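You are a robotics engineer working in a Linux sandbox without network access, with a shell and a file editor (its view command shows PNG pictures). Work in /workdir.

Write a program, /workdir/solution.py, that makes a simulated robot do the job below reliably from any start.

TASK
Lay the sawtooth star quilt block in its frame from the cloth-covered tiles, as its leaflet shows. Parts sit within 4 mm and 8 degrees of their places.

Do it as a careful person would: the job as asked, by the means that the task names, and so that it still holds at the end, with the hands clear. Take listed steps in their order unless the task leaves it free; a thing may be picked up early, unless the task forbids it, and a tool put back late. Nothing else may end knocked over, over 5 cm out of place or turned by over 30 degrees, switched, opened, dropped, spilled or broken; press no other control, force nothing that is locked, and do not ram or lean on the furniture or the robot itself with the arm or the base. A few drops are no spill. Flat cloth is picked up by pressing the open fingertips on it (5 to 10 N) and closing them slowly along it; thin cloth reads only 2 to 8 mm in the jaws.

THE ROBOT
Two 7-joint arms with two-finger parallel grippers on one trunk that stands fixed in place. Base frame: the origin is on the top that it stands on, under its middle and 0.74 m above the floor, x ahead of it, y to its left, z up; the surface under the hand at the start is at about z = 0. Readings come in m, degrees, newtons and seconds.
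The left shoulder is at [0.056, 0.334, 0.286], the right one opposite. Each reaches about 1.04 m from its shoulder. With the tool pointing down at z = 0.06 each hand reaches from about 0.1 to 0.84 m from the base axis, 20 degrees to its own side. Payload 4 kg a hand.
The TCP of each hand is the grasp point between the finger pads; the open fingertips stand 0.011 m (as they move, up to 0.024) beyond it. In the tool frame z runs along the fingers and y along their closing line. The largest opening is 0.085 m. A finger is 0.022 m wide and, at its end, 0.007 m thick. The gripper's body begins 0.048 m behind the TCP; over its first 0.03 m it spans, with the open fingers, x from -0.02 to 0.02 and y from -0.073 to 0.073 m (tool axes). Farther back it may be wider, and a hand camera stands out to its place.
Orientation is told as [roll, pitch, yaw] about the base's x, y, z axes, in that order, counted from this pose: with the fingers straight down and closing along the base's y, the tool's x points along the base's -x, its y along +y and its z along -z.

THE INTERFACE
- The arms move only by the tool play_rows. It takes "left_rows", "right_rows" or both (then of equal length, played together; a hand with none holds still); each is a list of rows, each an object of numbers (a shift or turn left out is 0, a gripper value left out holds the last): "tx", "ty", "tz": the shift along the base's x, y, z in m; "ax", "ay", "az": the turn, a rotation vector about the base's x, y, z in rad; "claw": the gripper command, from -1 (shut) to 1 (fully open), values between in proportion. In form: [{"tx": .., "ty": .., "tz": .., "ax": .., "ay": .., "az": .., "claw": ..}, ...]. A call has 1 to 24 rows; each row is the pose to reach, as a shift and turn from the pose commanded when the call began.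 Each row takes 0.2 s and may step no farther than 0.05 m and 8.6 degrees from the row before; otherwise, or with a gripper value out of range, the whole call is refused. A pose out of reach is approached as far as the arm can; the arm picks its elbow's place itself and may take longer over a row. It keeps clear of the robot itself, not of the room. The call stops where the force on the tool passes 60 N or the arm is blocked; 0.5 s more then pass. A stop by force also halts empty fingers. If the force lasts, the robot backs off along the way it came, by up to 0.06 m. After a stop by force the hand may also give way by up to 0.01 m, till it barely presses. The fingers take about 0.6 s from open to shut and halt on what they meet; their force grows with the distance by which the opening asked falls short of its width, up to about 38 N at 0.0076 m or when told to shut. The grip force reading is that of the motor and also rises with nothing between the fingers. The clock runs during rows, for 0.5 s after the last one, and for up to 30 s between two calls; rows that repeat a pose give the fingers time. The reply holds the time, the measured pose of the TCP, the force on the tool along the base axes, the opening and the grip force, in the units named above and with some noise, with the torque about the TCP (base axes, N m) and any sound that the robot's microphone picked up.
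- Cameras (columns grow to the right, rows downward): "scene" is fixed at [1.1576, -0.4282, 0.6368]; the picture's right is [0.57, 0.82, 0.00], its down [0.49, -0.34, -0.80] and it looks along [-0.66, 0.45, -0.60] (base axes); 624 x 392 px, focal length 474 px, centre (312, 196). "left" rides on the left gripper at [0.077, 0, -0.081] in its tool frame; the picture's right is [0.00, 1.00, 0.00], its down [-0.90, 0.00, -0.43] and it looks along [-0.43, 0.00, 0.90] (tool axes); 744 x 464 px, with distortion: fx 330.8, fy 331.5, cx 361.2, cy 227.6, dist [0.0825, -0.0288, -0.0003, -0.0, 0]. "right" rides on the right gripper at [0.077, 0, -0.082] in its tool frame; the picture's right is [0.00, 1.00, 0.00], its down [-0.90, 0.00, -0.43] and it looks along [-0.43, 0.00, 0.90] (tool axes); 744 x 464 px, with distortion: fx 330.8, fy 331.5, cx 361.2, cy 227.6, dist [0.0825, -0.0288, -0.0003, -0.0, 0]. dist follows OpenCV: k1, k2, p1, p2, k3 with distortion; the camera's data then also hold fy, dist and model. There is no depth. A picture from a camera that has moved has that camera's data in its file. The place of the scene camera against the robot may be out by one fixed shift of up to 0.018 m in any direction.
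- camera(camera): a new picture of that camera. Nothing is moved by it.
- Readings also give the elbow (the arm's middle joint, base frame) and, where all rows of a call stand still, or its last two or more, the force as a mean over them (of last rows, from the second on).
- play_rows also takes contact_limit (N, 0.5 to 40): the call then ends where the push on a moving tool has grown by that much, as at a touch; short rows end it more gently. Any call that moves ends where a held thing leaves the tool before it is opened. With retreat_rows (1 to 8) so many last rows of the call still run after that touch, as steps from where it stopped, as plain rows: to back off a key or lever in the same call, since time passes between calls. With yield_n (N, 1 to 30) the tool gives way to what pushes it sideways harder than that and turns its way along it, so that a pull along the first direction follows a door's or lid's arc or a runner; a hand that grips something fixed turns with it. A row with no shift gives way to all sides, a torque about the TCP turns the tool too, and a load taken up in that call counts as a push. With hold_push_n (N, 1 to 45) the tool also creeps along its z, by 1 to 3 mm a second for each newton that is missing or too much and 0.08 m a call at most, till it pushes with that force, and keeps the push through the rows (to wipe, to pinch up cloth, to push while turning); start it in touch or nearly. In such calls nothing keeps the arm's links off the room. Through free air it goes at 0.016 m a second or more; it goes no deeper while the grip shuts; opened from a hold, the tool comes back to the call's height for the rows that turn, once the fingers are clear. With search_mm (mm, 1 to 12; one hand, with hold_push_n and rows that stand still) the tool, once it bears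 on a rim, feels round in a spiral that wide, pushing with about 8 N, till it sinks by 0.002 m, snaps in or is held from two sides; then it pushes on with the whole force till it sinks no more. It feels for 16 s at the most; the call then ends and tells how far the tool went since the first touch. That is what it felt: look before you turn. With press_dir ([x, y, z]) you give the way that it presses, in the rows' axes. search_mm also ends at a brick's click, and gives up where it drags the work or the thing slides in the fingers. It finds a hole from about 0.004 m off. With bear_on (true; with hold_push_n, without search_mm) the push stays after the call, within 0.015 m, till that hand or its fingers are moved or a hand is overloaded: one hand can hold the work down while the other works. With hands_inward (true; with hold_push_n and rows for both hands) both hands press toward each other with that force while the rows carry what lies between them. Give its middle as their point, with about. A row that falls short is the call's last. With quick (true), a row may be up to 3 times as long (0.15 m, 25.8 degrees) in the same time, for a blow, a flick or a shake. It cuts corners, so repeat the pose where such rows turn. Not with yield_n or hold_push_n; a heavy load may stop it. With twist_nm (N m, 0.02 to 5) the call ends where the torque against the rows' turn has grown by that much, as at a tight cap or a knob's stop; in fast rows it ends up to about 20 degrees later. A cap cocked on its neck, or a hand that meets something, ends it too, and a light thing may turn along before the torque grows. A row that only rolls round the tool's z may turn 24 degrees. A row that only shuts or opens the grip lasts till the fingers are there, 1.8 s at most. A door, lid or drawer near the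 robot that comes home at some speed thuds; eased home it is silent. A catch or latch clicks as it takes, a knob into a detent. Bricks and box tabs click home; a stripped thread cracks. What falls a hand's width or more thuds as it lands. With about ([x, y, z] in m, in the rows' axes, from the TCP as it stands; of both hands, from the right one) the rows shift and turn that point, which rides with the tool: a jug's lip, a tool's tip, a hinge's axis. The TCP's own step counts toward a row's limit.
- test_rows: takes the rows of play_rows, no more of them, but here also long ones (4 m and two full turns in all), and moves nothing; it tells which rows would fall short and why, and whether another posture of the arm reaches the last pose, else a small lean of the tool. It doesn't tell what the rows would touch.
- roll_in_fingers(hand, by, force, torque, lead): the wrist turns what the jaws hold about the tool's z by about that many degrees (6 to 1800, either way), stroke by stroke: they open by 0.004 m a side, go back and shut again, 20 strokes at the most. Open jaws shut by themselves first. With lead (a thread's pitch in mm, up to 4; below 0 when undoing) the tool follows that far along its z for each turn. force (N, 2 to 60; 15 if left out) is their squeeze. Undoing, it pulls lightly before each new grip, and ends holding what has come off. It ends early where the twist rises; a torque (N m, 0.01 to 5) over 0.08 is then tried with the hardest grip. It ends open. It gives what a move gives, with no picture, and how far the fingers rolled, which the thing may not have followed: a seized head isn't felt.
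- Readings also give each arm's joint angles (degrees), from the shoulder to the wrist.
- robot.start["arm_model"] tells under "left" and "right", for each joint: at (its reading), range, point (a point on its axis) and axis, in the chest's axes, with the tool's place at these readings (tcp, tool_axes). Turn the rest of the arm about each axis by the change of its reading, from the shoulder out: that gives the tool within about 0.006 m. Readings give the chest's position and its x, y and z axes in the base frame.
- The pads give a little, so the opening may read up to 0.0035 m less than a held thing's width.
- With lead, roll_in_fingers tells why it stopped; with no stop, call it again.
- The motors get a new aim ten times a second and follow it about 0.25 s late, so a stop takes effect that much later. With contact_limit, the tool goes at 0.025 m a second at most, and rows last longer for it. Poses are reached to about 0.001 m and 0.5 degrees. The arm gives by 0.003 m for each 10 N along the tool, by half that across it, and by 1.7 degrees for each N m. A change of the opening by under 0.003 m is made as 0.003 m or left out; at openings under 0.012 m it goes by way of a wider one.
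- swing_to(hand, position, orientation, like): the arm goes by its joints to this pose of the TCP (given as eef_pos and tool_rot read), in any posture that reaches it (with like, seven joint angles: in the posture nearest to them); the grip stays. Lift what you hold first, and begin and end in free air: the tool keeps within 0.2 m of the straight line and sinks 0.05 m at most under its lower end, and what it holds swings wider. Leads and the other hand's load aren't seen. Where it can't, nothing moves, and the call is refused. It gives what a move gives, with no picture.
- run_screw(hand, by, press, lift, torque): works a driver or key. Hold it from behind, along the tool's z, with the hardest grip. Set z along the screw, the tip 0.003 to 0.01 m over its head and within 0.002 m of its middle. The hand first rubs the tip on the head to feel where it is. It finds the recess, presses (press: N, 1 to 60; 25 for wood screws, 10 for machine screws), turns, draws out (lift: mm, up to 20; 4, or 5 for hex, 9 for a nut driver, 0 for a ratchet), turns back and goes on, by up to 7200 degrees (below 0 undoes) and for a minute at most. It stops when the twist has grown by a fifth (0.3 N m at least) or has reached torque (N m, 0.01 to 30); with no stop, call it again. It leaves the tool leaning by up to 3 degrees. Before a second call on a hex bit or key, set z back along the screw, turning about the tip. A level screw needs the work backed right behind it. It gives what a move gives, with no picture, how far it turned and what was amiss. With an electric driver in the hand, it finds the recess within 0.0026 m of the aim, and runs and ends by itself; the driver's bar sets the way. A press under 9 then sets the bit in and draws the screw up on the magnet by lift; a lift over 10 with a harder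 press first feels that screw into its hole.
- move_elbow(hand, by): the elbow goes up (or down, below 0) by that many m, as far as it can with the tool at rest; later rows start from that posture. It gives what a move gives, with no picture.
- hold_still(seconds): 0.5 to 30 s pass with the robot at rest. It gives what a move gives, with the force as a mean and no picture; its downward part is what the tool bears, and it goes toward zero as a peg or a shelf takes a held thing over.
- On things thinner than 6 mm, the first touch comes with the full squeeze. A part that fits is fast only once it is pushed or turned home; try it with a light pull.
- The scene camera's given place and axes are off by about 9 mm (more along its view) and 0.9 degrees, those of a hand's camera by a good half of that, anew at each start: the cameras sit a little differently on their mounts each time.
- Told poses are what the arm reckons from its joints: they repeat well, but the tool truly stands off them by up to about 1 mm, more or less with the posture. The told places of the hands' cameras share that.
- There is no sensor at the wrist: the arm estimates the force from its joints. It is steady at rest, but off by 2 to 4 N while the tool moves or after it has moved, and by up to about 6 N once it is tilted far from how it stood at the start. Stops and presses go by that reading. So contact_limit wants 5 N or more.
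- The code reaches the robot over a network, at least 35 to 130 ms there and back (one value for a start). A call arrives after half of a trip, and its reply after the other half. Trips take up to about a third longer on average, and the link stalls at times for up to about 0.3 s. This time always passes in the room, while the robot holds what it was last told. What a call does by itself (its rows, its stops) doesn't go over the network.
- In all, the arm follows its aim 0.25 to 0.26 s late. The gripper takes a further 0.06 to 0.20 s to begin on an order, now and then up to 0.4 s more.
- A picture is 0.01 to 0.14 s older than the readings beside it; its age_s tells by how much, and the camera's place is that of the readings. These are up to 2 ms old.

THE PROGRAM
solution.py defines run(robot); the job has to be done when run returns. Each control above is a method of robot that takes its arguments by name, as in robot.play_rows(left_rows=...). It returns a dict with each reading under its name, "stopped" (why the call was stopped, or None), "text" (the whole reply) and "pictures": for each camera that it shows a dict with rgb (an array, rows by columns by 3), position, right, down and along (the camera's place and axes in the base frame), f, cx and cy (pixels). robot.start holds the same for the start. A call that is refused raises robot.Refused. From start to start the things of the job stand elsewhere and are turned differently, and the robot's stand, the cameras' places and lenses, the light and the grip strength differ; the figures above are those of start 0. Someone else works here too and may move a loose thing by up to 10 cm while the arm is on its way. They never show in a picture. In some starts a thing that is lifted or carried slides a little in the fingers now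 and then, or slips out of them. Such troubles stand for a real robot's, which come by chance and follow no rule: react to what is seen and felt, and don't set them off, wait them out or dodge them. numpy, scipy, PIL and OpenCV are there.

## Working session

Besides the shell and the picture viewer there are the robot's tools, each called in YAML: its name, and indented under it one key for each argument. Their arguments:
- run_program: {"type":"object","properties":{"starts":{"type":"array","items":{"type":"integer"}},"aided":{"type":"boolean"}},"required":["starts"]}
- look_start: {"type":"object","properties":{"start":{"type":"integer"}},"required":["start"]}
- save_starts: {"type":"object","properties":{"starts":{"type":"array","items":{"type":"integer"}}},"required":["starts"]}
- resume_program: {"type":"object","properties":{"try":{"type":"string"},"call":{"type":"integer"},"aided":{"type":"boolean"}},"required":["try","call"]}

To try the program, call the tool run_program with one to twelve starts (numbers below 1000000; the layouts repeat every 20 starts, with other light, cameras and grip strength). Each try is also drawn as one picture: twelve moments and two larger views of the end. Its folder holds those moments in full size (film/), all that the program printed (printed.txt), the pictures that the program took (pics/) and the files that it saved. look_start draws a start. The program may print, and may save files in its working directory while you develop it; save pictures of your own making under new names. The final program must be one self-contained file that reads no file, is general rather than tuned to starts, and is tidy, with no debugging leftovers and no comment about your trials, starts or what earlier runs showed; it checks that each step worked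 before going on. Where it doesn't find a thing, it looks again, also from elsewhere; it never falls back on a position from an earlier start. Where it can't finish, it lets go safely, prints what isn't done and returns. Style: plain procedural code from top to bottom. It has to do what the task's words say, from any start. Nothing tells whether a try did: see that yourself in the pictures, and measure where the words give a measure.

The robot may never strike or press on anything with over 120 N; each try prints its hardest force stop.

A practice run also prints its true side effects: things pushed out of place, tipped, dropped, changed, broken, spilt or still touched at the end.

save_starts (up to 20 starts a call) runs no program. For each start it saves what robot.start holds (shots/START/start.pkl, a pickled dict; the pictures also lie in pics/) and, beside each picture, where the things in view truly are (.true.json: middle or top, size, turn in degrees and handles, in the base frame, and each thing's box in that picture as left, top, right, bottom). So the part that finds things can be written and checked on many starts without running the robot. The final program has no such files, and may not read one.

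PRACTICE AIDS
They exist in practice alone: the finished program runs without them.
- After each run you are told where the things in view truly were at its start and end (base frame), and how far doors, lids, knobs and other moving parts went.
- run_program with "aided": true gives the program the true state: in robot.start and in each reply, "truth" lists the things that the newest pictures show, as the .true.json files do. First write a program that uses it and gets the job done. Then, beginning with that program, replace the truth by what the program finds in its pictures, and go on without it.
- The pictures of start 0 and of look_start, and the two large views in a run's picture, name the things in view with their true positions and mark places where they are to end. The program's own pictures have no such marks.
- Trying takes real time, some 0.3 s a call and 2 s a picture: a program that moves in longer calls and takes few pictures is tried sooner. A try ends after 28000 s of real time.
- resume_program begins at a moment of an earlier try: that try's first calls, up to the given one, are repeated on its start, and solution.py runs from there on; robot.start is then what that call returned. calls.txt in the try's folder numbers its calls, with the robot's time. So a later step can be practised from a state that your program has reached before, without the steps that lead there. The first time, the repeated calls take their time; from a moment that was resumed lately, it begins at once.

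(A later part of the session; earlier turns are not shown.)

```bash
cd /workdir && cat src/p2_vision.py
```

```text
# ---------------------------------------------------------------- pictures

FELT, LIGHT, GREEN, BROWN, RED, BLUE, YELLOW, WOOD, PALE, DARK, UNSEEN = range(11)
CLOTH = {"blue": [BLUE], "cream": [PALE, WOOD], "red": [RED], "yellow": [YELLOW]}

# How much each colour speaks for a surface.
LIKENESS = {
    #                    felt light green brown red  blue yellow wood pale dark unseen
    "blue":   np.float32([-.6, -.2, -1., -1., -1., 1.0, -1., -.6, 0.5, 0.1, 0]),
    "cream":  np.float32([-.8, 0.2, -1., 0.3, -.5, -.7, -1., 0.7, 1.0, 0.0, 0]),
    "red":    np.float32([-1., -1., -1., -.3, 1.0, -1., -1., -.7, -.8, 0.1, 0]),
    "yellow": np.float32([-1., -.7, -1., -.3, -1., -1., 1.0, 0.3, 0.2, 0.1, 0]),
    "knob":   np.float32([-1., -.4, -1., 0.1, -.7, -1., 0.0, 1.3, 0.4, 0.0, 0]),
    "frame":  np.float32([-1., -1., -1., 1.0, 0.0, 0.0, 0.0, 0.0, 0.0, 0.3, 0]),
    "board":  np.float32([1.0, 1.0, -1., 0.0, 0.0, 0.0, 0.0, 0.0, 0.0, 0.0, 0]),
    "paper":  np.float32([0.6, 0.8, -1., 1.0, 0.6, 0.6, 0.6, 1.0, 1.0, 0.3, 0]),
    "table":  np.float32([0.0, 0.0, 1.0, -.5, 0.0, 0.0, 0.0, -.5, -1., 0.0, 0]),
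}

# What is learnt about the camera in this run: the felt's colour and the error of its mount.
camera = SimpleNamespace(felt=None, shift=np.zeros(3), twist=np.eye(3))

# What is known of the room. The tiles are those lying about or laid, without the one in the hand.
room = SimpleNamespace(table=None, board=None, leaflet=None, frame=None, tiles=[],
                       post=make_body("post", np.zeros(3), np.eye(3)))


def chroma(rgb):
    """Log red/green, log blue/green and log green of each pixel."""
    r, g, b = np.log(cv2.GaussianBlur(rgb.astype(np.float32), (0, 0), 0.9) + 4).transpose(2, 0, 1)
    return np.array([r - g, b - g, g])


def felt_colour(rgb):
    """The commonest near-grey colour of a picture of the board."""
    pixels = chroma(rgb).reshape(3, -1).T
    pixels = pixels[pixels[:, 2] > np.percentile(pixels[:, 2], 35)]
    grey = np.array([0.0, -0.05, 0.0])
    for radius in (0.2, 0.12, 0.07, 0.04, 0.03):
        near = pixels[np.abs(pixels[:, :2] - grey[:2]).max(axis=1) < radius]
        grey = np.median(near, axis=0)
    return np.r_[grey[:2], np.percentile(near[:, 2], 70)]


def colour_labels(rgb):
    """Names each pixel's colour, judged against the felt's."""
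    raw_a, raw_b, level = chroma(rgb)
    a, b = raw_a - camera.felt[0], raw_b - camera.felt[1]
    grey = level[(np.abs(a) < 0.025) & (np.abs(b) < 0.03) & (np.abs(level - camera.felt[2]) < 0.4)]
    felt = np.clip(np.percentile(grey, 70) if grey.size > 8000 else camera.felt[2], camera.felt[2] - 0.12, camera.felt[2] + 0.12)
    white = max(np.log(240), np.percentile(level, 99.95))
    pale = level - felt > min(0.3, 0.68 * (white - felt))
    # What is burnt out has lost the light's colour cast.
    burnt = np.clip((level - white + 0.14) / 0.07, 0, 1) * pale
    a, b, level = a + camera.felt[0] * burnt, b + camera.felt[1] * burnt, level - felt
    rules = [(RED, (a > 0.27) & (b > 0.02 - 0.3 * a)),
             (DARK, level < -1.5),
             (YELLOW, (b < -0.28 - 0.7 * a) & (a > -0.08)),
             (GREEN, (a < -0.07) & (b < -0.04)),
             (BLUE, (b > 0.06) & (a < -0.02) & (raw_b > np.where(level > 0.05, 0.02, -0.1))),
             (BROWN, (a > 0.05) & (a + b > 0.01) & (a + level < 0.25)),
             (WOOD, (a > 0.03) & (a - b > 0.27)),
             (PALE, pale | ((a > 0.025) & (a - b > 0.08))),
             (LIGHT, level > 0.07)]
    return np.select([rule for _, rule in rules], [name for name, _ in rules], FELT).astype(np.uint8)


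def develop(raw, tool_p, tool_R, width):
    """Turns a hand camera's picture into an undistorted one with a colour label for each pixel."""
    K = np.array([[raw["f"], 0, raw["cx"]], [0, raw["fy"], raw["cy"]], [0, 0, 1]])
    rows, columns = raw["rgb"].shape[:2]
    u, v = cv2.initUndistortRectifyMap(K, np.array(raw["dist"]), None, K, (columns, rows), cv2.CV_32FC1)
    rgb = cv2.remap(raw["rgb"], u, v, cv2.INTER_CUBIC, borderMode=cv2.BORDER_REPLICATE)
    if camera.felt is None:
        camera.felt = felt_colour(rgb)
    colours = colour_labels(rgb)
    colours[(u < 2) | (v < 2) | (u > columns - 3) | (v > rows - 3)] = UNSEEN
    picture = SimpleNamespace(rgb=rgb, colours=colours, K=K, told_p=np.array(raw["position"]),
                              told_R=np.c_[raw["right"], raw["down"], raw["along"]],
                              tool=make_body("tool", tool_p, tool_R), width=width)
    aim(picture)
    return picture


def aim(picture):
    """Sets the picture's corrected camera pose and blanks out the fingers."""
    picture.p = picture.told_p + picture.told_R @ camera.shift
    picture.R = picture.told_R @ camera.twist
    picture.labels = picture.colours.copy()
    inner, tip = picture.width / 2, finger_reach(picture.width)
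    pad = [(12 * MM, inner - 0.7 * MM, inner + 8 * MM, tip + 1 * MM),
           (12 * MM, inner - 0.7 * MM, inner + 16 * MM, tip - 38 * MM)]
    links = [(15 * MM, inner - 1 * MM, inner + 24 * MM, tip - 36 * MM), (22 * MM, 0, 75 * MM, -48 * MM)]
    for side in (-1, 1):
        for part in (pad, links):
            corners = [(x, side * y, z) for half, *ys, z in part for x in (-half, half) for y in ys]
            paint(picture.labels, project(picture, placed(picture.tool, np.array(corners))), UNSEEN)


def paint(image, corners, value):
    hull = cv2.convexHull(np.round(np.clip(corners, -2e4, 2e4) * 8).astype(np.int32))
    cv2.fillConvexPoly(image, hull, value, shift=3)


def project(picture, points):
    local = (points - picture.p) @ picture.R
    return local[..., :2] / np.maximum(local[..., 2:], 0.01) * picture.K.diagonal()[:2] + picture.K[:2, 2]


def rays(picture, pixels):
    flat = (pixels - picture.K[:2, 2]) / picture.K.diagonal()[:2]
    return np.concatenate([flat, np.ones_like(flat[..., :1])], axis=-1) @ picture.R.T


def labels_at(labels, pixels):
    u, v = np.moveaxis(np.round(pixels).astype(int), -1, 0)
    inside = (u >= 0) & (v >= 0) & (u < labels.shape[1]) & (v < labels.shape[0])
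    return np.where(inside, labels[v * inside, u * inside], UNSEEN)


def labels_without(picture, bodies):
    """The picture's labels with the given bodies blanked out."""
    mask = np.zeros_like(picture.labels)
    for body in bodies:
        for solid in SOLIDS[body.kind]:
            corners = placed(body, solid)
            if body.kind == "leaflet" or ((corners - picture.p) @ picture.R[:, 2]).min() > 0.01:
                paint(mask, project(picture, corners), 1)
    return np.where(cv2.dilate(mask, np.ones((3, 3))) > 0, UNSEEN, picture.labels)


def hidden(points, eye, body, grow):
    """Which points the body hides from the eye; grow is a margin for each of its solids."""
    start, end = (points - body.p) @ body.R, (eye - body.p) @ body.R
    result = np.zeros(len(points), bool)
    for planes, margin in zip(PLANES[body.kind], np.resize(grow, len(PLANES[body.kind]))):
        slope = (end - start) @ planes[:, :3].T + 1e-12
        t = (margin - start @ planes[:, :3].T - planes[:, 3]) / slope
        result |= np.where(slope < 0, t, 0).max(axis=1) < np.where(slope > 0, t, 1).min(axis=1)
    return result


def in_sight(points, picture, others):
    """Which points lie in the picture, clear of the fingers and of the other bodies."""
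    seen = labels_at(picture.labels, project(picture, points)) != UNSEEN
    middle = points.mean(axis=0)
    for other in others:
        if other.kind not in OUTLINE:
            seen &= ~hidden(points, picture.p, other, -1.5 * MM)
        elif np.linalg.norm(np.cross(other.p - middle, unit(picture.p - middle))) < 0.2:
            seen &= ~hidden(points, picture.p, other, [-0.8 * MM, 1.5 * MM])
    return seen


# ---------------------------------------------------------------- fitting a body to its edges

def knob_outline(eye):
    """Points and directions along the outline of a knob, for an eye in the tile's axes."""
    bearing = turn(UP, np.degrees(np.arctan2(eye[1], eye[0])))
    steep = np.hypot(eye[0], eye[1]) < eye[2] - KNOB_TOP
    around = np.c_[circle(1, 16), np.zeros(16)]
    around = around if steep else around[around[:, 0] * (eye[2] - KNOB_TOP) < -1e-6]
    inset = 0 if steep or eye[2] < 0 else CHAMFER
    points = list(around * (KNOB_RADIUS - inset) + UP * (KNOB_TOP - CHAMFER + inset))
    directions = list(np.cross(UP, around))
    if np.hypot(eye[0], eye[1]) > 0.25 * abs(eye[2]):
        for z in np.linspace(PLATE + 2 * MM, KNOB_TOP - 4 * MM, 6):
            points += [[0, -KNOB_RADIUS, z], [0, KNOB_RADIUS, z]]
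            directions += [UP, UP]
    return np.reshape(points, (-1, 3)) @ bearing.T, np.reshape(directions, (-1, 3)) @ bearing.T


def visible_edges(body, picture, others):
    """The body's edge points in view: their places, their directions, and which are the knob's."""
    points, directions = EDGES[body.kind]
    eye = (picture.p - body.p) @ body.R
    own = [-0.05 * MM, 1.2 * MM] if body.kind in OUTLINE else -0.05 * MM
    seen = ~hidden(placed(body, points), picture.p, body, own)
    # The foot of a wall that is seen nearly edge-on can't be told from its top.
    top = FRAME_RIM if body.kind == "frame" else PLATE if eye[2] > 0 else 0
    wall = np.abs(np.sum(np.cross(directions, UP) * unit(eye - points), axis=1) * (points[:, 2] - top))
    seen &= (points[:, 2] == top) | (wall * picture.K[0, 0] / np.linalg.norm(eye) > 3.5) | (body.kind == "leaflet")
    on_knob = np.zeros(len(points), bool)
    if body.kind in OUTLINE:
        knob, along = knob_outline(eye)
        points, directions = np.r_[points, knob], np.r_[directions, along]
        seen = np.r_[seen, ~hidden(placed(body, knob), picture.p, body, [1 * MM, -1])]
        on_knob = np.r_[on_knob, np.ones(len(knob), bool)]
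    seen &= in_sight(placed(body, points), picture, others)
    return points[seen], directions[seen], on_knob[seen]


def measure_edges(body, picture, others, reach):
    """Looks for each edge point up to reach pixels from where it is expected.

    Returns the points that were found, for each the plane through the camera in which it must lie
    (its normal, in the camera's axes, scaled to pixels), and how many points were looked for.
    """
    points, directions, on_knob = visible_edges(body, picture, others)
    if len(points) == 0:
        return points, points, 0
    world = placed(body, points)
    pixels = project(picture, world)
    along = unit(project(picture, world + 0.1 * MM * directions @ body.R.T) - pixels)
    across = along[:, ::-1] * [1, -1]
    inner = np.where(on_knob[:, None], UP * (KNOB_TOP - 4 * MM), UP * PLATE / 2)
    across *= np.where(np.sum((pixels - project(picture, placed(body, inner))) * across, 1) < 0, -1, 1)[:, None]

    steps = np.arange(-reach - 1.5, reach + 1.6, 0.5)
    line = pixels[:, None] + steps[:, None] * across[:, None]
    profile = sum(cv2.remap(picture.rgb, np.float32(line + side * along[:, None]), None, cv2.INTER_CUBIC)
                  .astype(float) for side in (-1.5, -0.5, 0.5, 1.5)) / 4
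    contrast = np.linalg.norm(profile[:, 3:] - profile[:, :-3], axis=2)
    steps, line = steps[:-3] + 0.75, line[:, :-3] + 0.75 * across[:, None]

    weight = np.exp(-0.5 * (steps / reach) ** 2) * np.ones_like(contrast)
    if body.kind in OUTLINE:
        within = labels_at(picture.labels, line - 2 * across[:, None])
        likeness = np.where(on_knob[:, None], LIKENESS["knob"][within], LIKENESS[body.kind][within])
        weight *= np.clip(0.8 + 0.6 * likeness, 0.2, 1)
    peaks = np.zeros_like(contrast, bool)
    peaks[:, 1:-1] = (contrast[:, 1:-1] >= contrast[:, :-2]) & (contrast[:, 1:-1] > contrast[:, 2:])
    strength = contrast * weight * peaks
    row, best = np.arange(len(points)), np.clip(strength.argmax(axis=1), 1, len(steps) - 2)
    before, peak, after = (contrast[row, best + i] for i in (-1, 0, 1))
    offset = steps[best] + 0.25 * (before - after) / np.minimum(before - 2 * peak + after, -1e-6)
    found = strength[row, best] > 7

    marks = pixels + offset[:, None] * across
    normals = unit(np.cross(rays(picture, marks), rays(picture, marks + along)))
    scale = picture.K[0, 0] / ((world - picture.p) @ picture.R[:, 2])
    return points[found], (normals * scale[:, None] @ picture.R)[found], len(points)


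def fit(body, pictures, others, slack, reaches=(5, 3, 2), mount_slack=None):
    """Moves the body until its edges match the pictures; returns the share of edge points that do.

    slack tells how far the body may be from its present pose (x, y, z and the turns about them).
    With mount_slack, the camera's place on the hand is corrected as well.
    """
    p0, R0 = body.p.copy(), body.R.copy()
    stiffness = 1 / np.r_[slack, [1e-7] * 6 if mount_slack is None else mount_slack] ** 2
    share = 0.0
    for reach in reaches:
        slopes, errors, sought = [], [], 0
        for picture in pictures:
            points, normals, count = measure_edges(body, picture, others, reach)
            arms = points @ body.R.T
            local, pull = (arms + body.p - picture.p) @ picture.R, normals @ picture.R.T
            slopes.append(np.c_[pull, np.radians(np.cross(arms, pull)), -normals, -np.radians(np.cross(local, normals))])
            errors.append(np.sum(local * normals, axis=1))
            sought += count
        if sought < 8:
            return 0.0
        J, error = np.vstack(slopes), np.concatenate(errors)
        drift, step = np.r_[body.p - p0, rotvec(body.R @ R0.T), np.zeros(6)], np.zeros(12)
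        for spread in np.geomspace(reach, reach / 4, 8):
            weight = 1 / (1 + ((error + J @ step) / spread) ** 2) ** 2
            step = -np.linalg.solve(J.T * weight @ J + np.diag(stiffness), J.T * weight @ error + stiffness * drift)
        body.p, body.R = body.p + step[:3], turn(step[3:6], 1) @ body.R
        if mount_slack is not None:
            camera.shift, camera.twist = camera.shift + camera.twist @ step[6:9], camera.twist @ turn(step[9:], 1)
            for picture in pictures:
                aim(picture)
        share = np.sum(np.abs(error + J @ step) < 0.9) / sought
    return share


def slack_of(shift, lift, lean, yaw):
    return np.array([shift * MM, shift * MM, lift * MM, lean, lean, yaw])


# ---------------------------------------------------------------- finding bodies

def ground_grid(centre, half, cell, z):
    xs, ys = (centre[i] + np.arange(-round(half[i] / cell), round(half[i] / cell) + 1) * cell for i in (0, 1))
    return np.stack([*np.meshgrid(xs, ys), np.full((len(ys), len(xs)), z)], axis=-1)


def match_outline(kind, picture, labels, centre, span, rotations, foot):
    """Slides the body's silhouette over the labels, within span of centre, for each rotation.

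    Returns (score, body) for each rotation, the best first. The body's lowest corner is at foot.
    """
    size = np.linalg.norm(CORNERS[kind], axis=1).max()
    cell, level = size / (40 if kind == "frame" else 22), foot + PLATE
    obliquity = gap(picture.p, centre) / (picture.p[2] - level)
    half = int((size + 1.2 * KNOB_TOP * min(obliquity, 1.5)) / cell) + 2
    grid = ground_grid(centre, [span + half * cell] * 2, cell, level)
    seen = labels_at(labels, project(picture, grid))
    scores = np.dstack([LIKENESS[kind][seen], LIKENESS["knob"][seen]])
    results = []
    for R in rotations:
        body = make_body(kind, [centre[0], centre[1], foot - (CORNERS[kind] @ R[2]).min()], R)
        body.p[:2] -= R[:2, 2] * PLATE
        template = np.zeros((2 * half + 1, 2 * half + 1, 2), np.float32)
        parts = [(CORNERS[kind], (1, 0))] if kind == "frame" else list(zip(SOLIDS[kind], [(1, 0), (0, 1)]))
        for corners, value in parts if (picture.p - body.p) @ R[:, 2] > PLATE else parts[::-1]:
            sight = placed(body, corners) - picture.p
            shadow = picture.p[:2] + sight[:, :2] * (level - picture.p[2]) / sight[:, 2:]
            paint(template, (shadow - centre[:2]) / cell + half, value)
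        _, score, _, (i, j) = cv2.minMaxLoc(cv2.matchTemplate(scores, template, cv2.TM_CCORR))
        body.p[:2] += grid[j + half, i + half, :2] - centre[:2]
        results.append((score, body))
    return sorted(results, key=lambda result: -result[0])


def find_frame(picture, centre, span):
    """The frame as one picture shows it, or None."""
    for width, step in ((span, 6), (0.02, 2)):
        rotations = [turn(UP, a) for a in range(-45, 45, step)]
        frame = match_outline("frame", picture, picture.labels, centre, width, rotations, BOARD_TOP)[0][1]
        centre = frame.p
    rim = placed(frame, rim_points(SQUARE * (FRAME_OUTER + FRAME_INNER) / 2, FRAME_RIM, 5 * MM)[0])
    seen = labels_at(picture.labels, project(picture, rim))
    return frame if np.sum(seen == BROWN) > max(30, 0.55 * np.sum(seen != UNSEEN)) else None


def calibrate(frame, pictures):
    """Corrects the camera's place on the hand from pictures of the frame from several sides."""
    corners = prism(SQUARE * FRAME_OUTER, 0, FRAME_RIM)[4:]
    slopes, errors = [], []
    for picture in pictures:
        seen = find_frame(picture, frame.p, 0.05)
        if seen is None:
            continue
        fit(seen, [picture], [], slack_of(8, 12, 1, 3), (16, 12, 8, 5, 3))
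        seen.R = nearest_twin("frame", seen.R, frame.R)
        for arm, found in zip(corners @ frame.R.T, placed(seen, corners)):
            local = (arm + frame.p - picture.p) @ picture.R
            for normal in np.cross(unit(found - picture.p), [EX, EY]):
                own = normal @ picture.R
                slopes.append(np.r_[normal[:2], np.radians(np.cross(arm, normal)[2]), -own, -np.radians(np.cross(local, own))])
                errors.append(local @ own)
    if len(errors) < 24:
        return False
    damping = 0.5 * MM / np.array([1, 1, 90, 0.01, 0.01, 0.01, 1, 1, 1])
    step = np.linalg.lstsq(np.r_[slopes, np.diag(damping)], -np.r_[errors, np.zeros(9)], rcond=None)[0]
    frame.p[:2] += step[:2]
    frame.R = turn(UP, step[2]) @ frame.R
    camera.shift, camera.twist = camera.shift + camera.twist @ step[3:6], camera.twist @ turn(step[6:], 1)
    for picture in pictures:
        aim(picture)
    return fit(frame, pictures, [], slack_of(5, 0.01, 0.01, 2), (6, 4, 3, 2, 2), slack_of(5, 5, 1, 1)) > 0.55


def nearest_twin(kind, R, reference):
    """Among the rotations in which the body looks the same as in R, the one nearest to reference."""
    return min((R @ turn(UP, a) for a in range(0, 360, PERIOD[kind])), key=lambda T: angle(T.T @ reference))


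def best_level_pose(kind, marks, pictures, guesses):
    """The upright pose in which most marks (points, surface) show their surface's colours."""
    def scores(poses):
        total = np.zeros(len(poses))
        turns = Rotation.from_euler("z", poses[:, 2], degrees=True).as_matrix()
        for points, surface in marks:
            world = points @ turns.transpose(0, 2, 1) + (poses * [1, 1, 0])[:, None]
            for picture in pictures:
                total += LIKENESS[surface][labels_at(picture.labels, project(picture, world))].sum(axis=1)
        return total

    poses = np.stack(np.meshgrid(*guesses), axis=-1).reshape(-1, 3)
    around = np.stack(np.meshgrid(*[np.arange(-2, 3)] * 3), axis=-1).reshape(-1, 3)
    for scale in (1, 1, 0.5, 0.5, 0.25, 0.25, 0.12, 0.06):
        poses = poses[scores(poses).argmax()] + around * scale * [0.01, 0.01, 2]
    value = scores(poses)
    x, y, yaw = poses[value >= value.max() - 1].mean(axis=0)
    return make_body(kind, [x, y, 0], turn(UP, yaw))


def find_table(pictures):
    """The outline of the green table top."""
    grid = ground_grid([0.5, 0], [0.75, 0.7], 0.01, 0)
    seen = np.array([labels_at(picture.labels, project(picture, grid)) for picture in pictures])
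    green = np.uint8(np.sum(seen == GREEN, axis=0) > 0.6 * np.sum(seen != UNSEEN, axis=0))
    green = cv2.morphologyEx(green, cv2.MORPH_OPEN, np.ones((5, 5)))
    return cv2.convexHull(np.float32(grid[green > 0][:, :2]))


def find_board(pictures, frame):
    margins = np.array([2, 6, 12, 25]) * MM
    inside = np.vstack([rim_points(SQUARE * (BOARD_HALF - m), BOARD_TOP, 0.04)[0] for m in margins])
    outside = np.vstack([rim_points(SQUARE * (BOARD_HALF + m), BOARD_TOP, 0.04)[0] for m in margins])
    offsets = np.arange(-0.12, 0.121, 0.03)
    return best_level_pose("board", [(inside, "board"), (outside, "table")], pictures,
                           [frame.p[0] + offsets, frame.p[1] + offsets, np.arange(-15, 16, 5)])


def find_leaflet(pictures, board):
    """The leaflet stands along the board's left side and faces it."""
    across, card, table = np.linspace(-0.9, 0.9, 12) * CARD_HALF, [], []
    for margin in np.array([2, 6, 12, 22]) * MM:
        card += [(x, margin, 0) for x in across]
        table += [(x, 3 * MM - margin, 0) for x in across]
        card += [(side * (CARD_HALF - margin), y, 0) for side in (-1, 1) for y in (0.01, 0.03, 0.05, 0.07)]
        table += [placed(CARD, np.array([side * (CARD_HALF + margin), y, 0]))
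                  for side in (-1, 1) for y in (0.01, 0.03, 0.05, 0.07)]
    marks = [(placed(CARD, np.array(card)), "paper"), (np.array(table), "table")]
    leaflet = best_level_pose("leaflet", marks, pictures, [
        board.p[0] + np.arange(-0.3, 0.31, 0.03), board.p[1] + np.arange(0.14, 0.3, 0.012), np.arange(-20, 21, 4)])
    fit(leaflet, pictures, [], slack_of(4, 0.01, 0.01, 1), (6, 4, 2))
    return leaflet


def surface_points(kind):
    """Points on the faces of a tile's plate and on its knob."""
    outline = OUTLINE[kind]
    faces = [rim_points(outline * scale, z, 4 * MM)[0] for z in (0, PLATE) for scale in (0.9, 0.7)]
    knob = [prism(circle(KNOB_RADIUS, 10), 14 * MM, 20 * MM), prism(circle(3 * MM, 6), KNOB_TOP, KNOB_TOP)]
    return np.vstack(faces + [rim_points(outline, PLATE / 2, 4 * MM)[0]]), np.vstack(knob)


SURFACE = {kind: surface_points(kind) for kind in OUTLINE}


def agreement(tile, picture, others):
    """How well the picture's colours match the tile (-1 to 1), and the share of it that is in view."""
    total, seen_count, facing_count = 0.0, 0, 0
    for points, surface in zip(SURFACE[tile.kind], (tile.kind, "knob")):
        world = placed(tile, points)
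        facing = ~hidden(world, picture.p, tile, -0.3 * MM)
        seen = facing & in_sight(world, picture, others)
        total += LIKENESS[surface][labels_at(picture.labels, project(picture, world[seen]))].sum()
        seen_count, facing_count = seen_count + seen.sum(), facing_count + facing.sum()
    return total / max(seen_count, 1), seen_count / facing_count


def views_of(tile, pictures, others, most=4):
    """The nearest pictures that have most of the tile in view."""
    near = sorted((p for p in pictures if np.linalg.norm(p.p - tile.p) < 0.55),
                  key=lambda p: np.linalg.norm(p.p - tile.p))
    return [p for p in near if agreement(tile, p, others)[1] > 0.55][:most]


def tile_rotations(kind, leans):
    """Rotations that cover all ways for a tile to lie with its knob at these angles to the vertical."""
    period = PERIOD[kind]
    for lean in leans:
        if lean in (0, 180):
            yield from (turn(UP, a) @ turn(EX, lean) for a in range(0, period, 10))
        else:
            for heading in range(0, 360, 45 if lean < 30 else 24):
                for spin in range(0, period, 15 if lean < 30 else 22):
                    yield turn(UP, heading) @ turn(EX, lean) @ turn(UP, spin)


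def rate(tile, pictures, others, slack):
    """Fits the tile to the pictures and notes how well it matches them, from 0 to 1."""
    share = fit(tile, pictures, others, slack, (3, 2))
    level = min((0, BOARD_TOP, BOARD_TOP + FRAME_FLOOR), key=lambda z: abs(z - tile.p[2]))
    if tilt(tile.R) < 9:
        sight = unit(pictures[0].p - tile.p)
        flat = make_body(tile.kind, tile.p + sight * (level - tile.p[2]) / sight[2], levelled(tile.R))
        flat_share = fit(flat, pictures, others, slack_of(2, 0.2, 0.01, 4), (3, 2))
        if flat_share > share - 0.06:
            tile.p, tile.R, share = flat.p, flat.R, flat_share
    colours, in_view = np.transpose([agreement(tile, picture, others) for picture in pictures])
    resting = -4 * MM < corners_of(tile)[:, 2].min() < 0.03
    tile.quality = share * np.clip(colours.mean() / 0.65, 0, 1) * min(1, in_view.max() / 0.6) * resting
    tile.quality *= 0.75 if tilt(tile.R) > 100 and len(pictures) == 1 else 1
    tile.views = pictures


def identify(kind, spot, pictures, others, leans):
    """The tile that fits best at a spot of its colour."""
    picture, radius = spot.picture, np.linalg.norm(OUTLINE[kind], axis=1).max()
    matches = match_outline(kind, picture, labels_without(picture, others), spot.p, 0.7 * radius,
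                            tile_rotations(kind, leans), 4 * MM)
    reach = round(2 + 2.5 * MM * picture.K[0, 0] / np.linalg.norm(picture.p - spot.p))
    tried, tiles = [], []
    for _, tile in matches[:150]:
        if any(angle(nearest_twin(kind, tile.R, R).T @ R) < 25 for R in tried):
            continue
        tried.append(tile.R)
        fit(tile, [picture], others, slack_of(4, 3, 8, 10), (reach, reach, 3))
        views = views_of(tile, pictures, others) or [picture]
        fit(tile, views, others, slack_of(4, 4, 10, 10), (7, 5, 4))
        rate(tile, views, others, slack_of(3, 3, 8, 8))
        tiles.append(tile)
        if len(tiles) == (3 if max(leans) < 30 else 10) or (tile.quality > 0.8 and len(views) > 1):
            break
    return max(tiles, key=lambda tile: tile.quality)


def on_table(point):
    """Whether the point lies within the table top that the pictures have shown."""
    return cv2.pointPolygonTest(room.table, (point[0], point[1]), True) > 0.012


def colour_spots(kind, picture, bodies):
    """Places on the table where the picture has a tile's worth of the kind's colour."""
    labels = labels_without(picture, bodies)
    mask = np.uint8(np.isin(labels, CLOTH[kind]))
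    mask = cv2.morphologyEx(mask, cv2.MORPH_OPEN, np.ones((2, 2)))
    mask = cv2.morphologyEx(mask, cv2.MORPH_CLOSE, np.ones((7, 7)))
    thickness = cv2.distanceTransform(mask, cv2.DIST_L2, 3)
    _, parts, stats, centres = cv2.connectedComponentsWithStats(np.uint8(thickness > 2.2))
    for i in np.flatnonzero(stats[1:, cv2.CC_STAT_AREA] > 20) + 1:
        ray = rays(picture, centres[i])
        depth = (BOARD_TOP + PLATE / 2 - picture.p[2]) / min(ray[2], -1e-6)
        point, pixel = picture.p + ray * depth, depth / picture.K[0, 0]
        if depth > 0.5 or not on_table(point):
            continue
        part = cv2.dilate(np.uint8(parts == i), np.ones((5, 5)))
        size = part.sum() * pixel ** 2 / cv2.contourArea(np.float32(OUTLINE[kind]))
        cut_off = np.mean(picture.labels[cv2.dilate(part, np.ones((11, 11))) > part] == UNSEEN)
        if 0.25 < size < 5 and thickness[parts == i].max() * pixel > 3.5 * MM:
            cost = np.linalg.norm(ray) * depth + cut_off + 0.1 * max(0, 0.8 - size)
            yield SimpleNamespace(picture=picture, p=point, cost=cost)


def find_tiles(kind, wanted, pictures, bodies):
    """Up to so many tiles of a kind that the pictures show besides the known bodies, best first."""
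    sure, doubtful = [], []
    for leans in ((0,), (20,), (45, 70, 90, 108), (128, 155, 180)):
        spots = [spot for picture in pictures for spot in colour_spots(kind, picture, bodies + sure)]
        tried = []
        for spot in sorted(spots, key=lambda spot: spot.cost):
            if len(sure) == wanted or len(tried) == 2 * wanted + 8:
                break
            if sum(gap(spot.p, p) < 0.03 for p in tried) >= 2 or any(covers(tile, spot) for tile in sure):
                continue
            tile = identify(kind, spot, pictures, bodies + sure, leans)
            if tile.quality > (0.7 if len(tile.views) > 1 else 0.8) and not any(same_place(tile, other) for other in sure):
                sure.append(tile)
            else:
                tried.append(spot.p)
                doubtful.append(tile)
    for tile in sorted(doubtful, key=lambda tile: -tile.quality * min(len(tile.views), 1.5)):
        if len(sure) < wanted and tile.quality > 0.4 and not any(same_place(tile, other) for other in sure):
            sure.append(tile)
    return sure


def covers(tile, spot):
    return hidden(spot.p[None] - 0.05 * unit(spot.picture.p - spot.p), spot.picture.p, tile, 2 * MM)[0]


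def same_place(a, b):
    return np.linalg.norm(placed(a, PLATE * UP) - placed(b, PLATE * UP)) < 0.018
```

```bash
cd /workdir && cat src/p3_motion.py
```

```text
# ---------------------------------------------------------------- the arm

SHOULDER, UPPER_ARM, FOREARM, WRIST = np.array([0.06, -0.33, 0.2857]), 0.4208, 0.3143, 0.3095
DOWN = np.diag([1.0, -1.0, -1.0])
OPEN = 0.085
CAMERA_PLACE = np.array([0.077, 0, -0.081])

# The right arm: its last readings, the pose of its TCP, and the tile it holds in the tool's axes.
arm = SimpleNamespace(robot=None, reading=None, tool=None, width=OPEN, held=None)


class Setback(Exception):
    """A step did not work; the program takes a new look and goes on from what it then sees."""


def pointing(yaw, lean=0, bearing=None):
    """A tool rotation: the camera's side faces yaw, and the fingers lean toward bearing."""
    axis = turn(UP, yaw if bearing is None else bearing) @ -EY
    return turn(axis, lean) @ turn(UP, yaw) @ DOWN


def tool_pose(p, R):
    return make_body("tool", p, R)


def lean_and_yaw(R):
    """Splits a tool rotation into the rotation vector of its lean and its yaw."""
    upright = levelled(R @ DOWN)
    return rotvec(R @ DOWN @ upright.T), np.degrees(np.arctan2(upright[1, 0], upright[0, 0]))


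def joint_angles(pose):
    """The right arm's joint angles for a tool pose, with the elbow straight up."""
    d = pose.p - WRIST * pose.R[:, 2] - SHOULDER
    elbow = np.arccos(np.clip((d @ d - UPPER_ARM ** 2 - FOREARM ** 2) / (2 * UPPER_ARM * FOREARM), -1, 1))
    swing = np.arctan2(d[1], d[0])
    pitch = np.arctan2(np.hypot(d[0], d[1]), d[2]) - np.arctan2(FOREARM * np.sin(elbow), UPPER_ARM + FOREARM * np.cos(elbow))
    M = Rotation.from_euler("ZY", [swing, pitch + elbow]).as_matrix().T @ pose.R * [-1, -1, 1]
    return np.degrees([swing, pitch, 0, elbow, -np.arctan2(M[1, 2], M[0, 2]),
                       np.arccos(np.clip(M[2, 2], -1, 1)), -np.arctan2(M[2, 1], -M[2, 0])])


def joint_room(pose):
    """How many degrees the joints are from their ends, or from a stretched elbow or wrist."""
    q = joint_angles(pose)
    return min(q[3] - 10, 144 - q[3], 128 - abs(q[4]), q[5] - 8, 115 - q[5], 160 - abs(q[6]))


def note(reply):
    R = Rotation.from_euler("xyz", reply["right_tool_rot"], degrees=True).as_matrix() * [-1, 1, -1]
    arm.reading, arm.tool, arm.width = reply, tool_pose(reply["right_eef_pos"], R), reply["right_width"]


def held_tile():
    return [] if arm.held is None else [compose(arm.tool, arm.held)]


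def bodies_besides(*bodies):
    everything = [room.frame, room.leaflet] + room.tiles
    return [b for b in everything if b is not None and not any(b is other for other in bodies)]


def look():
    raw = arm.robot.camera(camera="right")["pictures"]["right"]
    return develop(raw, arm.tool.p, arm.tool.R, arm.width)


# ---------------------------------------------------------------- keeping clear

def hand_boxes(width, held=None):
    """Boxes that hold the hand, as lower and upper corners in the tool's axes."""
    half, tip = width / 2 / MM, finger_reach(width) / MM
    boxes = MM * np.array([[[back, -side, low], [front, side, high]] for back, front, side, low, high in (
        (-11, 11, half + 7, tip - 38, tip),                     # pads
        (-7.5, 7.5, half + 13, tip - 38, tip - 5.5),            # their brackets
        (-9, 9, half + 21, tip - 45, tip - 24),
        (-21, 21, min(half + 36, 76), -48, tip - 38),           # links
        (-22, 22, min(half + 60, 77), -80, -44),
        (-54, 50, 48, -380, -76),                               # body and wrist
        (40, 100, 25, -110, -60),                               # camera
        (40, 98, 50, -180, -108))])
    if held is not None:
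        boxes = np.r_[boxes, [[corners_of(held).min(axis=0), corners_of(held).max(axis=0)]]]
    return boxes


def obstacles(near, without=None):
    """What the hand must keep clear of around some points: a cloud of points and the large bodies."""
    bodies = bodies_besides(without) + [b for b in (room.board, room.post) if b is not None]
    cloud = np.vstack([placed(body, CLOUD[body.kind]) for body in bodies])
    distance = np.linalg.norm(cloud[:, None, :2] - np.reshape(near, (-1, 3))[:, :2], axis=2).min(axis=1)
    return SimpleNamespace(cloud=cloud[distance < 0.16 + 2 * cloud[:, 2]],
                           large=[body for body in bodies if body.kind not in OUTLINE])


def clearance(pose, width, around, held=None):
    """The least distance from the hand to the obstacles and the table; below 0 they collide."""
    boxes = hand_boxes(width, held)
    local = (around.cloud - pose.p) @ pose.R
    local = local[np.abs(local[:, :2]).max(axis=1) < 0.13]
    beyond = np.maximum(boxes[:, :1] - local, local - boxes[:, 1:])
    least = (np.linalg.norm(np.maximum(beyond, 0), axis=2) + np.minimum(beyond.max(axis=2), 0)).min(initial=0.03)
    picks = np.array(np.meshgrid([0, 1], [0, 1], [0, 1])).reshape(3, 8).T
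    points = boxes[:8, picks, [0, 1, 2]].reshape(-1, 3)
    points = placed(pose, points if held is None else np.r_[points, corners_of(held)])
    for body in around.large:
        own = (points - body.p) @ body.R
        least = min(least, *((own @ planes[:, :3].T + planes[:, 3]).max(axis=1).min() for planes in PLANES[body.kind]))
    return min(least, points[:, 2].min())


def ground_height(p):
    on_board = np.all(np.abs((p - room.board.p) @ room.board.R)[:2] < BOARD_HALF)
    return BOARD_TOP if on_board else 0.0


# ---------------------------------------------------------------- moving

def line(start, goal, wrist=None, step=0.04):
    """Poses from start to goal, with the yaw going the way round that the last joint allows."""
    (lean0, yaw0), (lean1, yaw1) = lean_and_yaw(start.R), lean_and_yaw(goal.R)
    q0, q1 = joint_angles(start), joint_angles(goal)
    wanted = q1[6] + q1[0] - q0[0] - (q0[6] if wrist is None else wrist)
    yaw1 += 360 * np.round((wanted - yaw1 + yaw0) / 360)
    count = int(max(np.linalg.norm(goal.p - start.p) / step, (abs(yaw1 - yaw0) + np.linalg.norm(lean1 - lean0)) / 7.8)) + 1
    return [tool_pose(start.p + (goal.p - start.p) * f,
                      turn(lean0 + (lean1 - lean0) * f, 1) @ turn(UP, yaw0 + (yaw1 - yaw0) * f) @ DOWN)
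            for f in np.arange(1, count + 1) / count]


def rows_for(poses, width=None):
    rows = [dict(zip(("tx", "ty", "tz", "ax", "ay", "az"),
                     map(float, np.r_[pose.p - arm.tool.p, np.radians(rotvec(pose.R @ arm.tool.R.T))])))
            for pose in poses]
    return rows if width is None else [dict(row, claw=2 * width / OPEN - 1) for row in rows]


def follow(poses, width=None, touch=None):
    """Takes the tool through the poses. With touch (N) it stops at a contact and returns True."""
    limit = {} if touch is None else {"contact_limit": touch}
    for first in range(0, len(poses), 21):
        try:
            note(arm.robot.play_rows(right_rows=rows_for(poses[first:first + 21], width), **limit))
        except arm.robot.Refused as refusal:
            raise Setback(f"a move was refused: {refusal}")
        if arm.held is not None and arm.width < 4 * MM:
            raise Setback("the tile slipped out of the fingers")
        if arm.reading["stopped"]:
            if touch is None:
                raise Setback(arm.reading["stopped"])
            return True
        if np.linalg.norm(arm.tool.p - poses[first:first + 21][-1].p) > 8 * MM:
            raise Setback("the arm fell short")
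    return False


def move(goal, width=None, touch=None):
    poses = line(arm.tool, goal, arm.reading["right_joint angles"][6], 0.04 if touch is None else 5 * MM)
    return follow(poses + [goal] * (touch is None), width, touch)


def settle(goal, tolerance=0.35 * MM):
    """Moves to the goal and takes up what the arm's friction leaves over."""
    for _ in range(3):
        move(goal)
        if gap(arm.tool.p, goal.p) < tolerance and abs(arm.tool.p[2] - goal.p[2]) < 2 * tolerance:
            break


def set_fingers(width):
    follow([arm.tool] * 4, width)


def in_reach(poses):
    """Asks the robot whether it can pass through these poses from where it is."""
    chosen = poses[::-1][::len(poses) // 23 + 1][::-1]
    try:
        return "every row is in reach" in arm.robot.test_rows(right_rows=rows_for(chosen))["text"]
    except arm.robot.Refused:
        return False


def easy_pose(pose):
    """An upright pose in the open, as near as may be to the given one."""
    p = np.clip(pose.p, [0.3, -0.2, 0.14], [0.62, 0.02, 0.25])
    swing = np.degrees(np.arctan2(*(p - SHOULDER)[1::-1]))
    return tool_pose(p, pointing(swing + np.clip(joint_angles(pose)[6], -140, 140)))


def routes(goal, width):
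    """Collision-free ways from the present pose to the goal, the shortest first."""
    start = arm.tool
    around = obstacles(np.linspace(start.p, goal.p, 6).tolist() + [easy_pose(start).p, easy_pose(goal).p])
    needed = min(8 * MM, *(clearance(pose, width, around, arm.held) - 1 * MM for pose in (start, goal)))
    room_needed = min(0, joint_room(start) - 3)
    above = [shifted(start, 0.04 * UP), shifted(goal, 0.04 * UP)]
    for stops in ([], above, [easy_pose(goal)], [easy_pose(start)], [easy_pose(start), easy_pose(goal)],
                  [above[0], easy_pose(start), easy_pose(goal), above[1]]):
        poses = line(start, (stops + [goal])[0], arm.reading["right_joint angles"][6])
        for a, b in zip(stops, stops[1:] + [goal]):
            poses += line(a, b)
        if all(joint_room(pose) > room_needed and clearance(pose, width, around, arm.held) > needed for pose in poses):
            yield poses


def travel(goal, width=None, then=None):
    """Goes to the goal by a clear way, if from there the pose then is in reach too. Tells whether it did."""
    if joint_room(goal) < 0:
        return False
    for tries, poses in enumerate(routes(goal, max(arm.width, width or 0))):
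        if in_reach(poses + ([] if then is None else [then])):
            follow(poses + [goal], width)
            return True
        if tries == 2:
            break
    return False


def park_left_arm():
    """Lifts the left hand over the leaflet and swings it out to the side."""
    rise = max(0.39 - arm.reading["left_eef_pos"][2], 0)
    note(arm.robot.play_rows(left_rows=[{"tz": rise * i / 5} for i in range(1, 6)]))
    mirrored = joint_angles(tool_pose([0.2, -0.62, 0.39], pointing(-60)))
    note(arm.robot.swing_to(hand="left", position=[0.2, 0.62, 0.39], orientation=[0, 0, -120], like=mirrored.tolist()))
```

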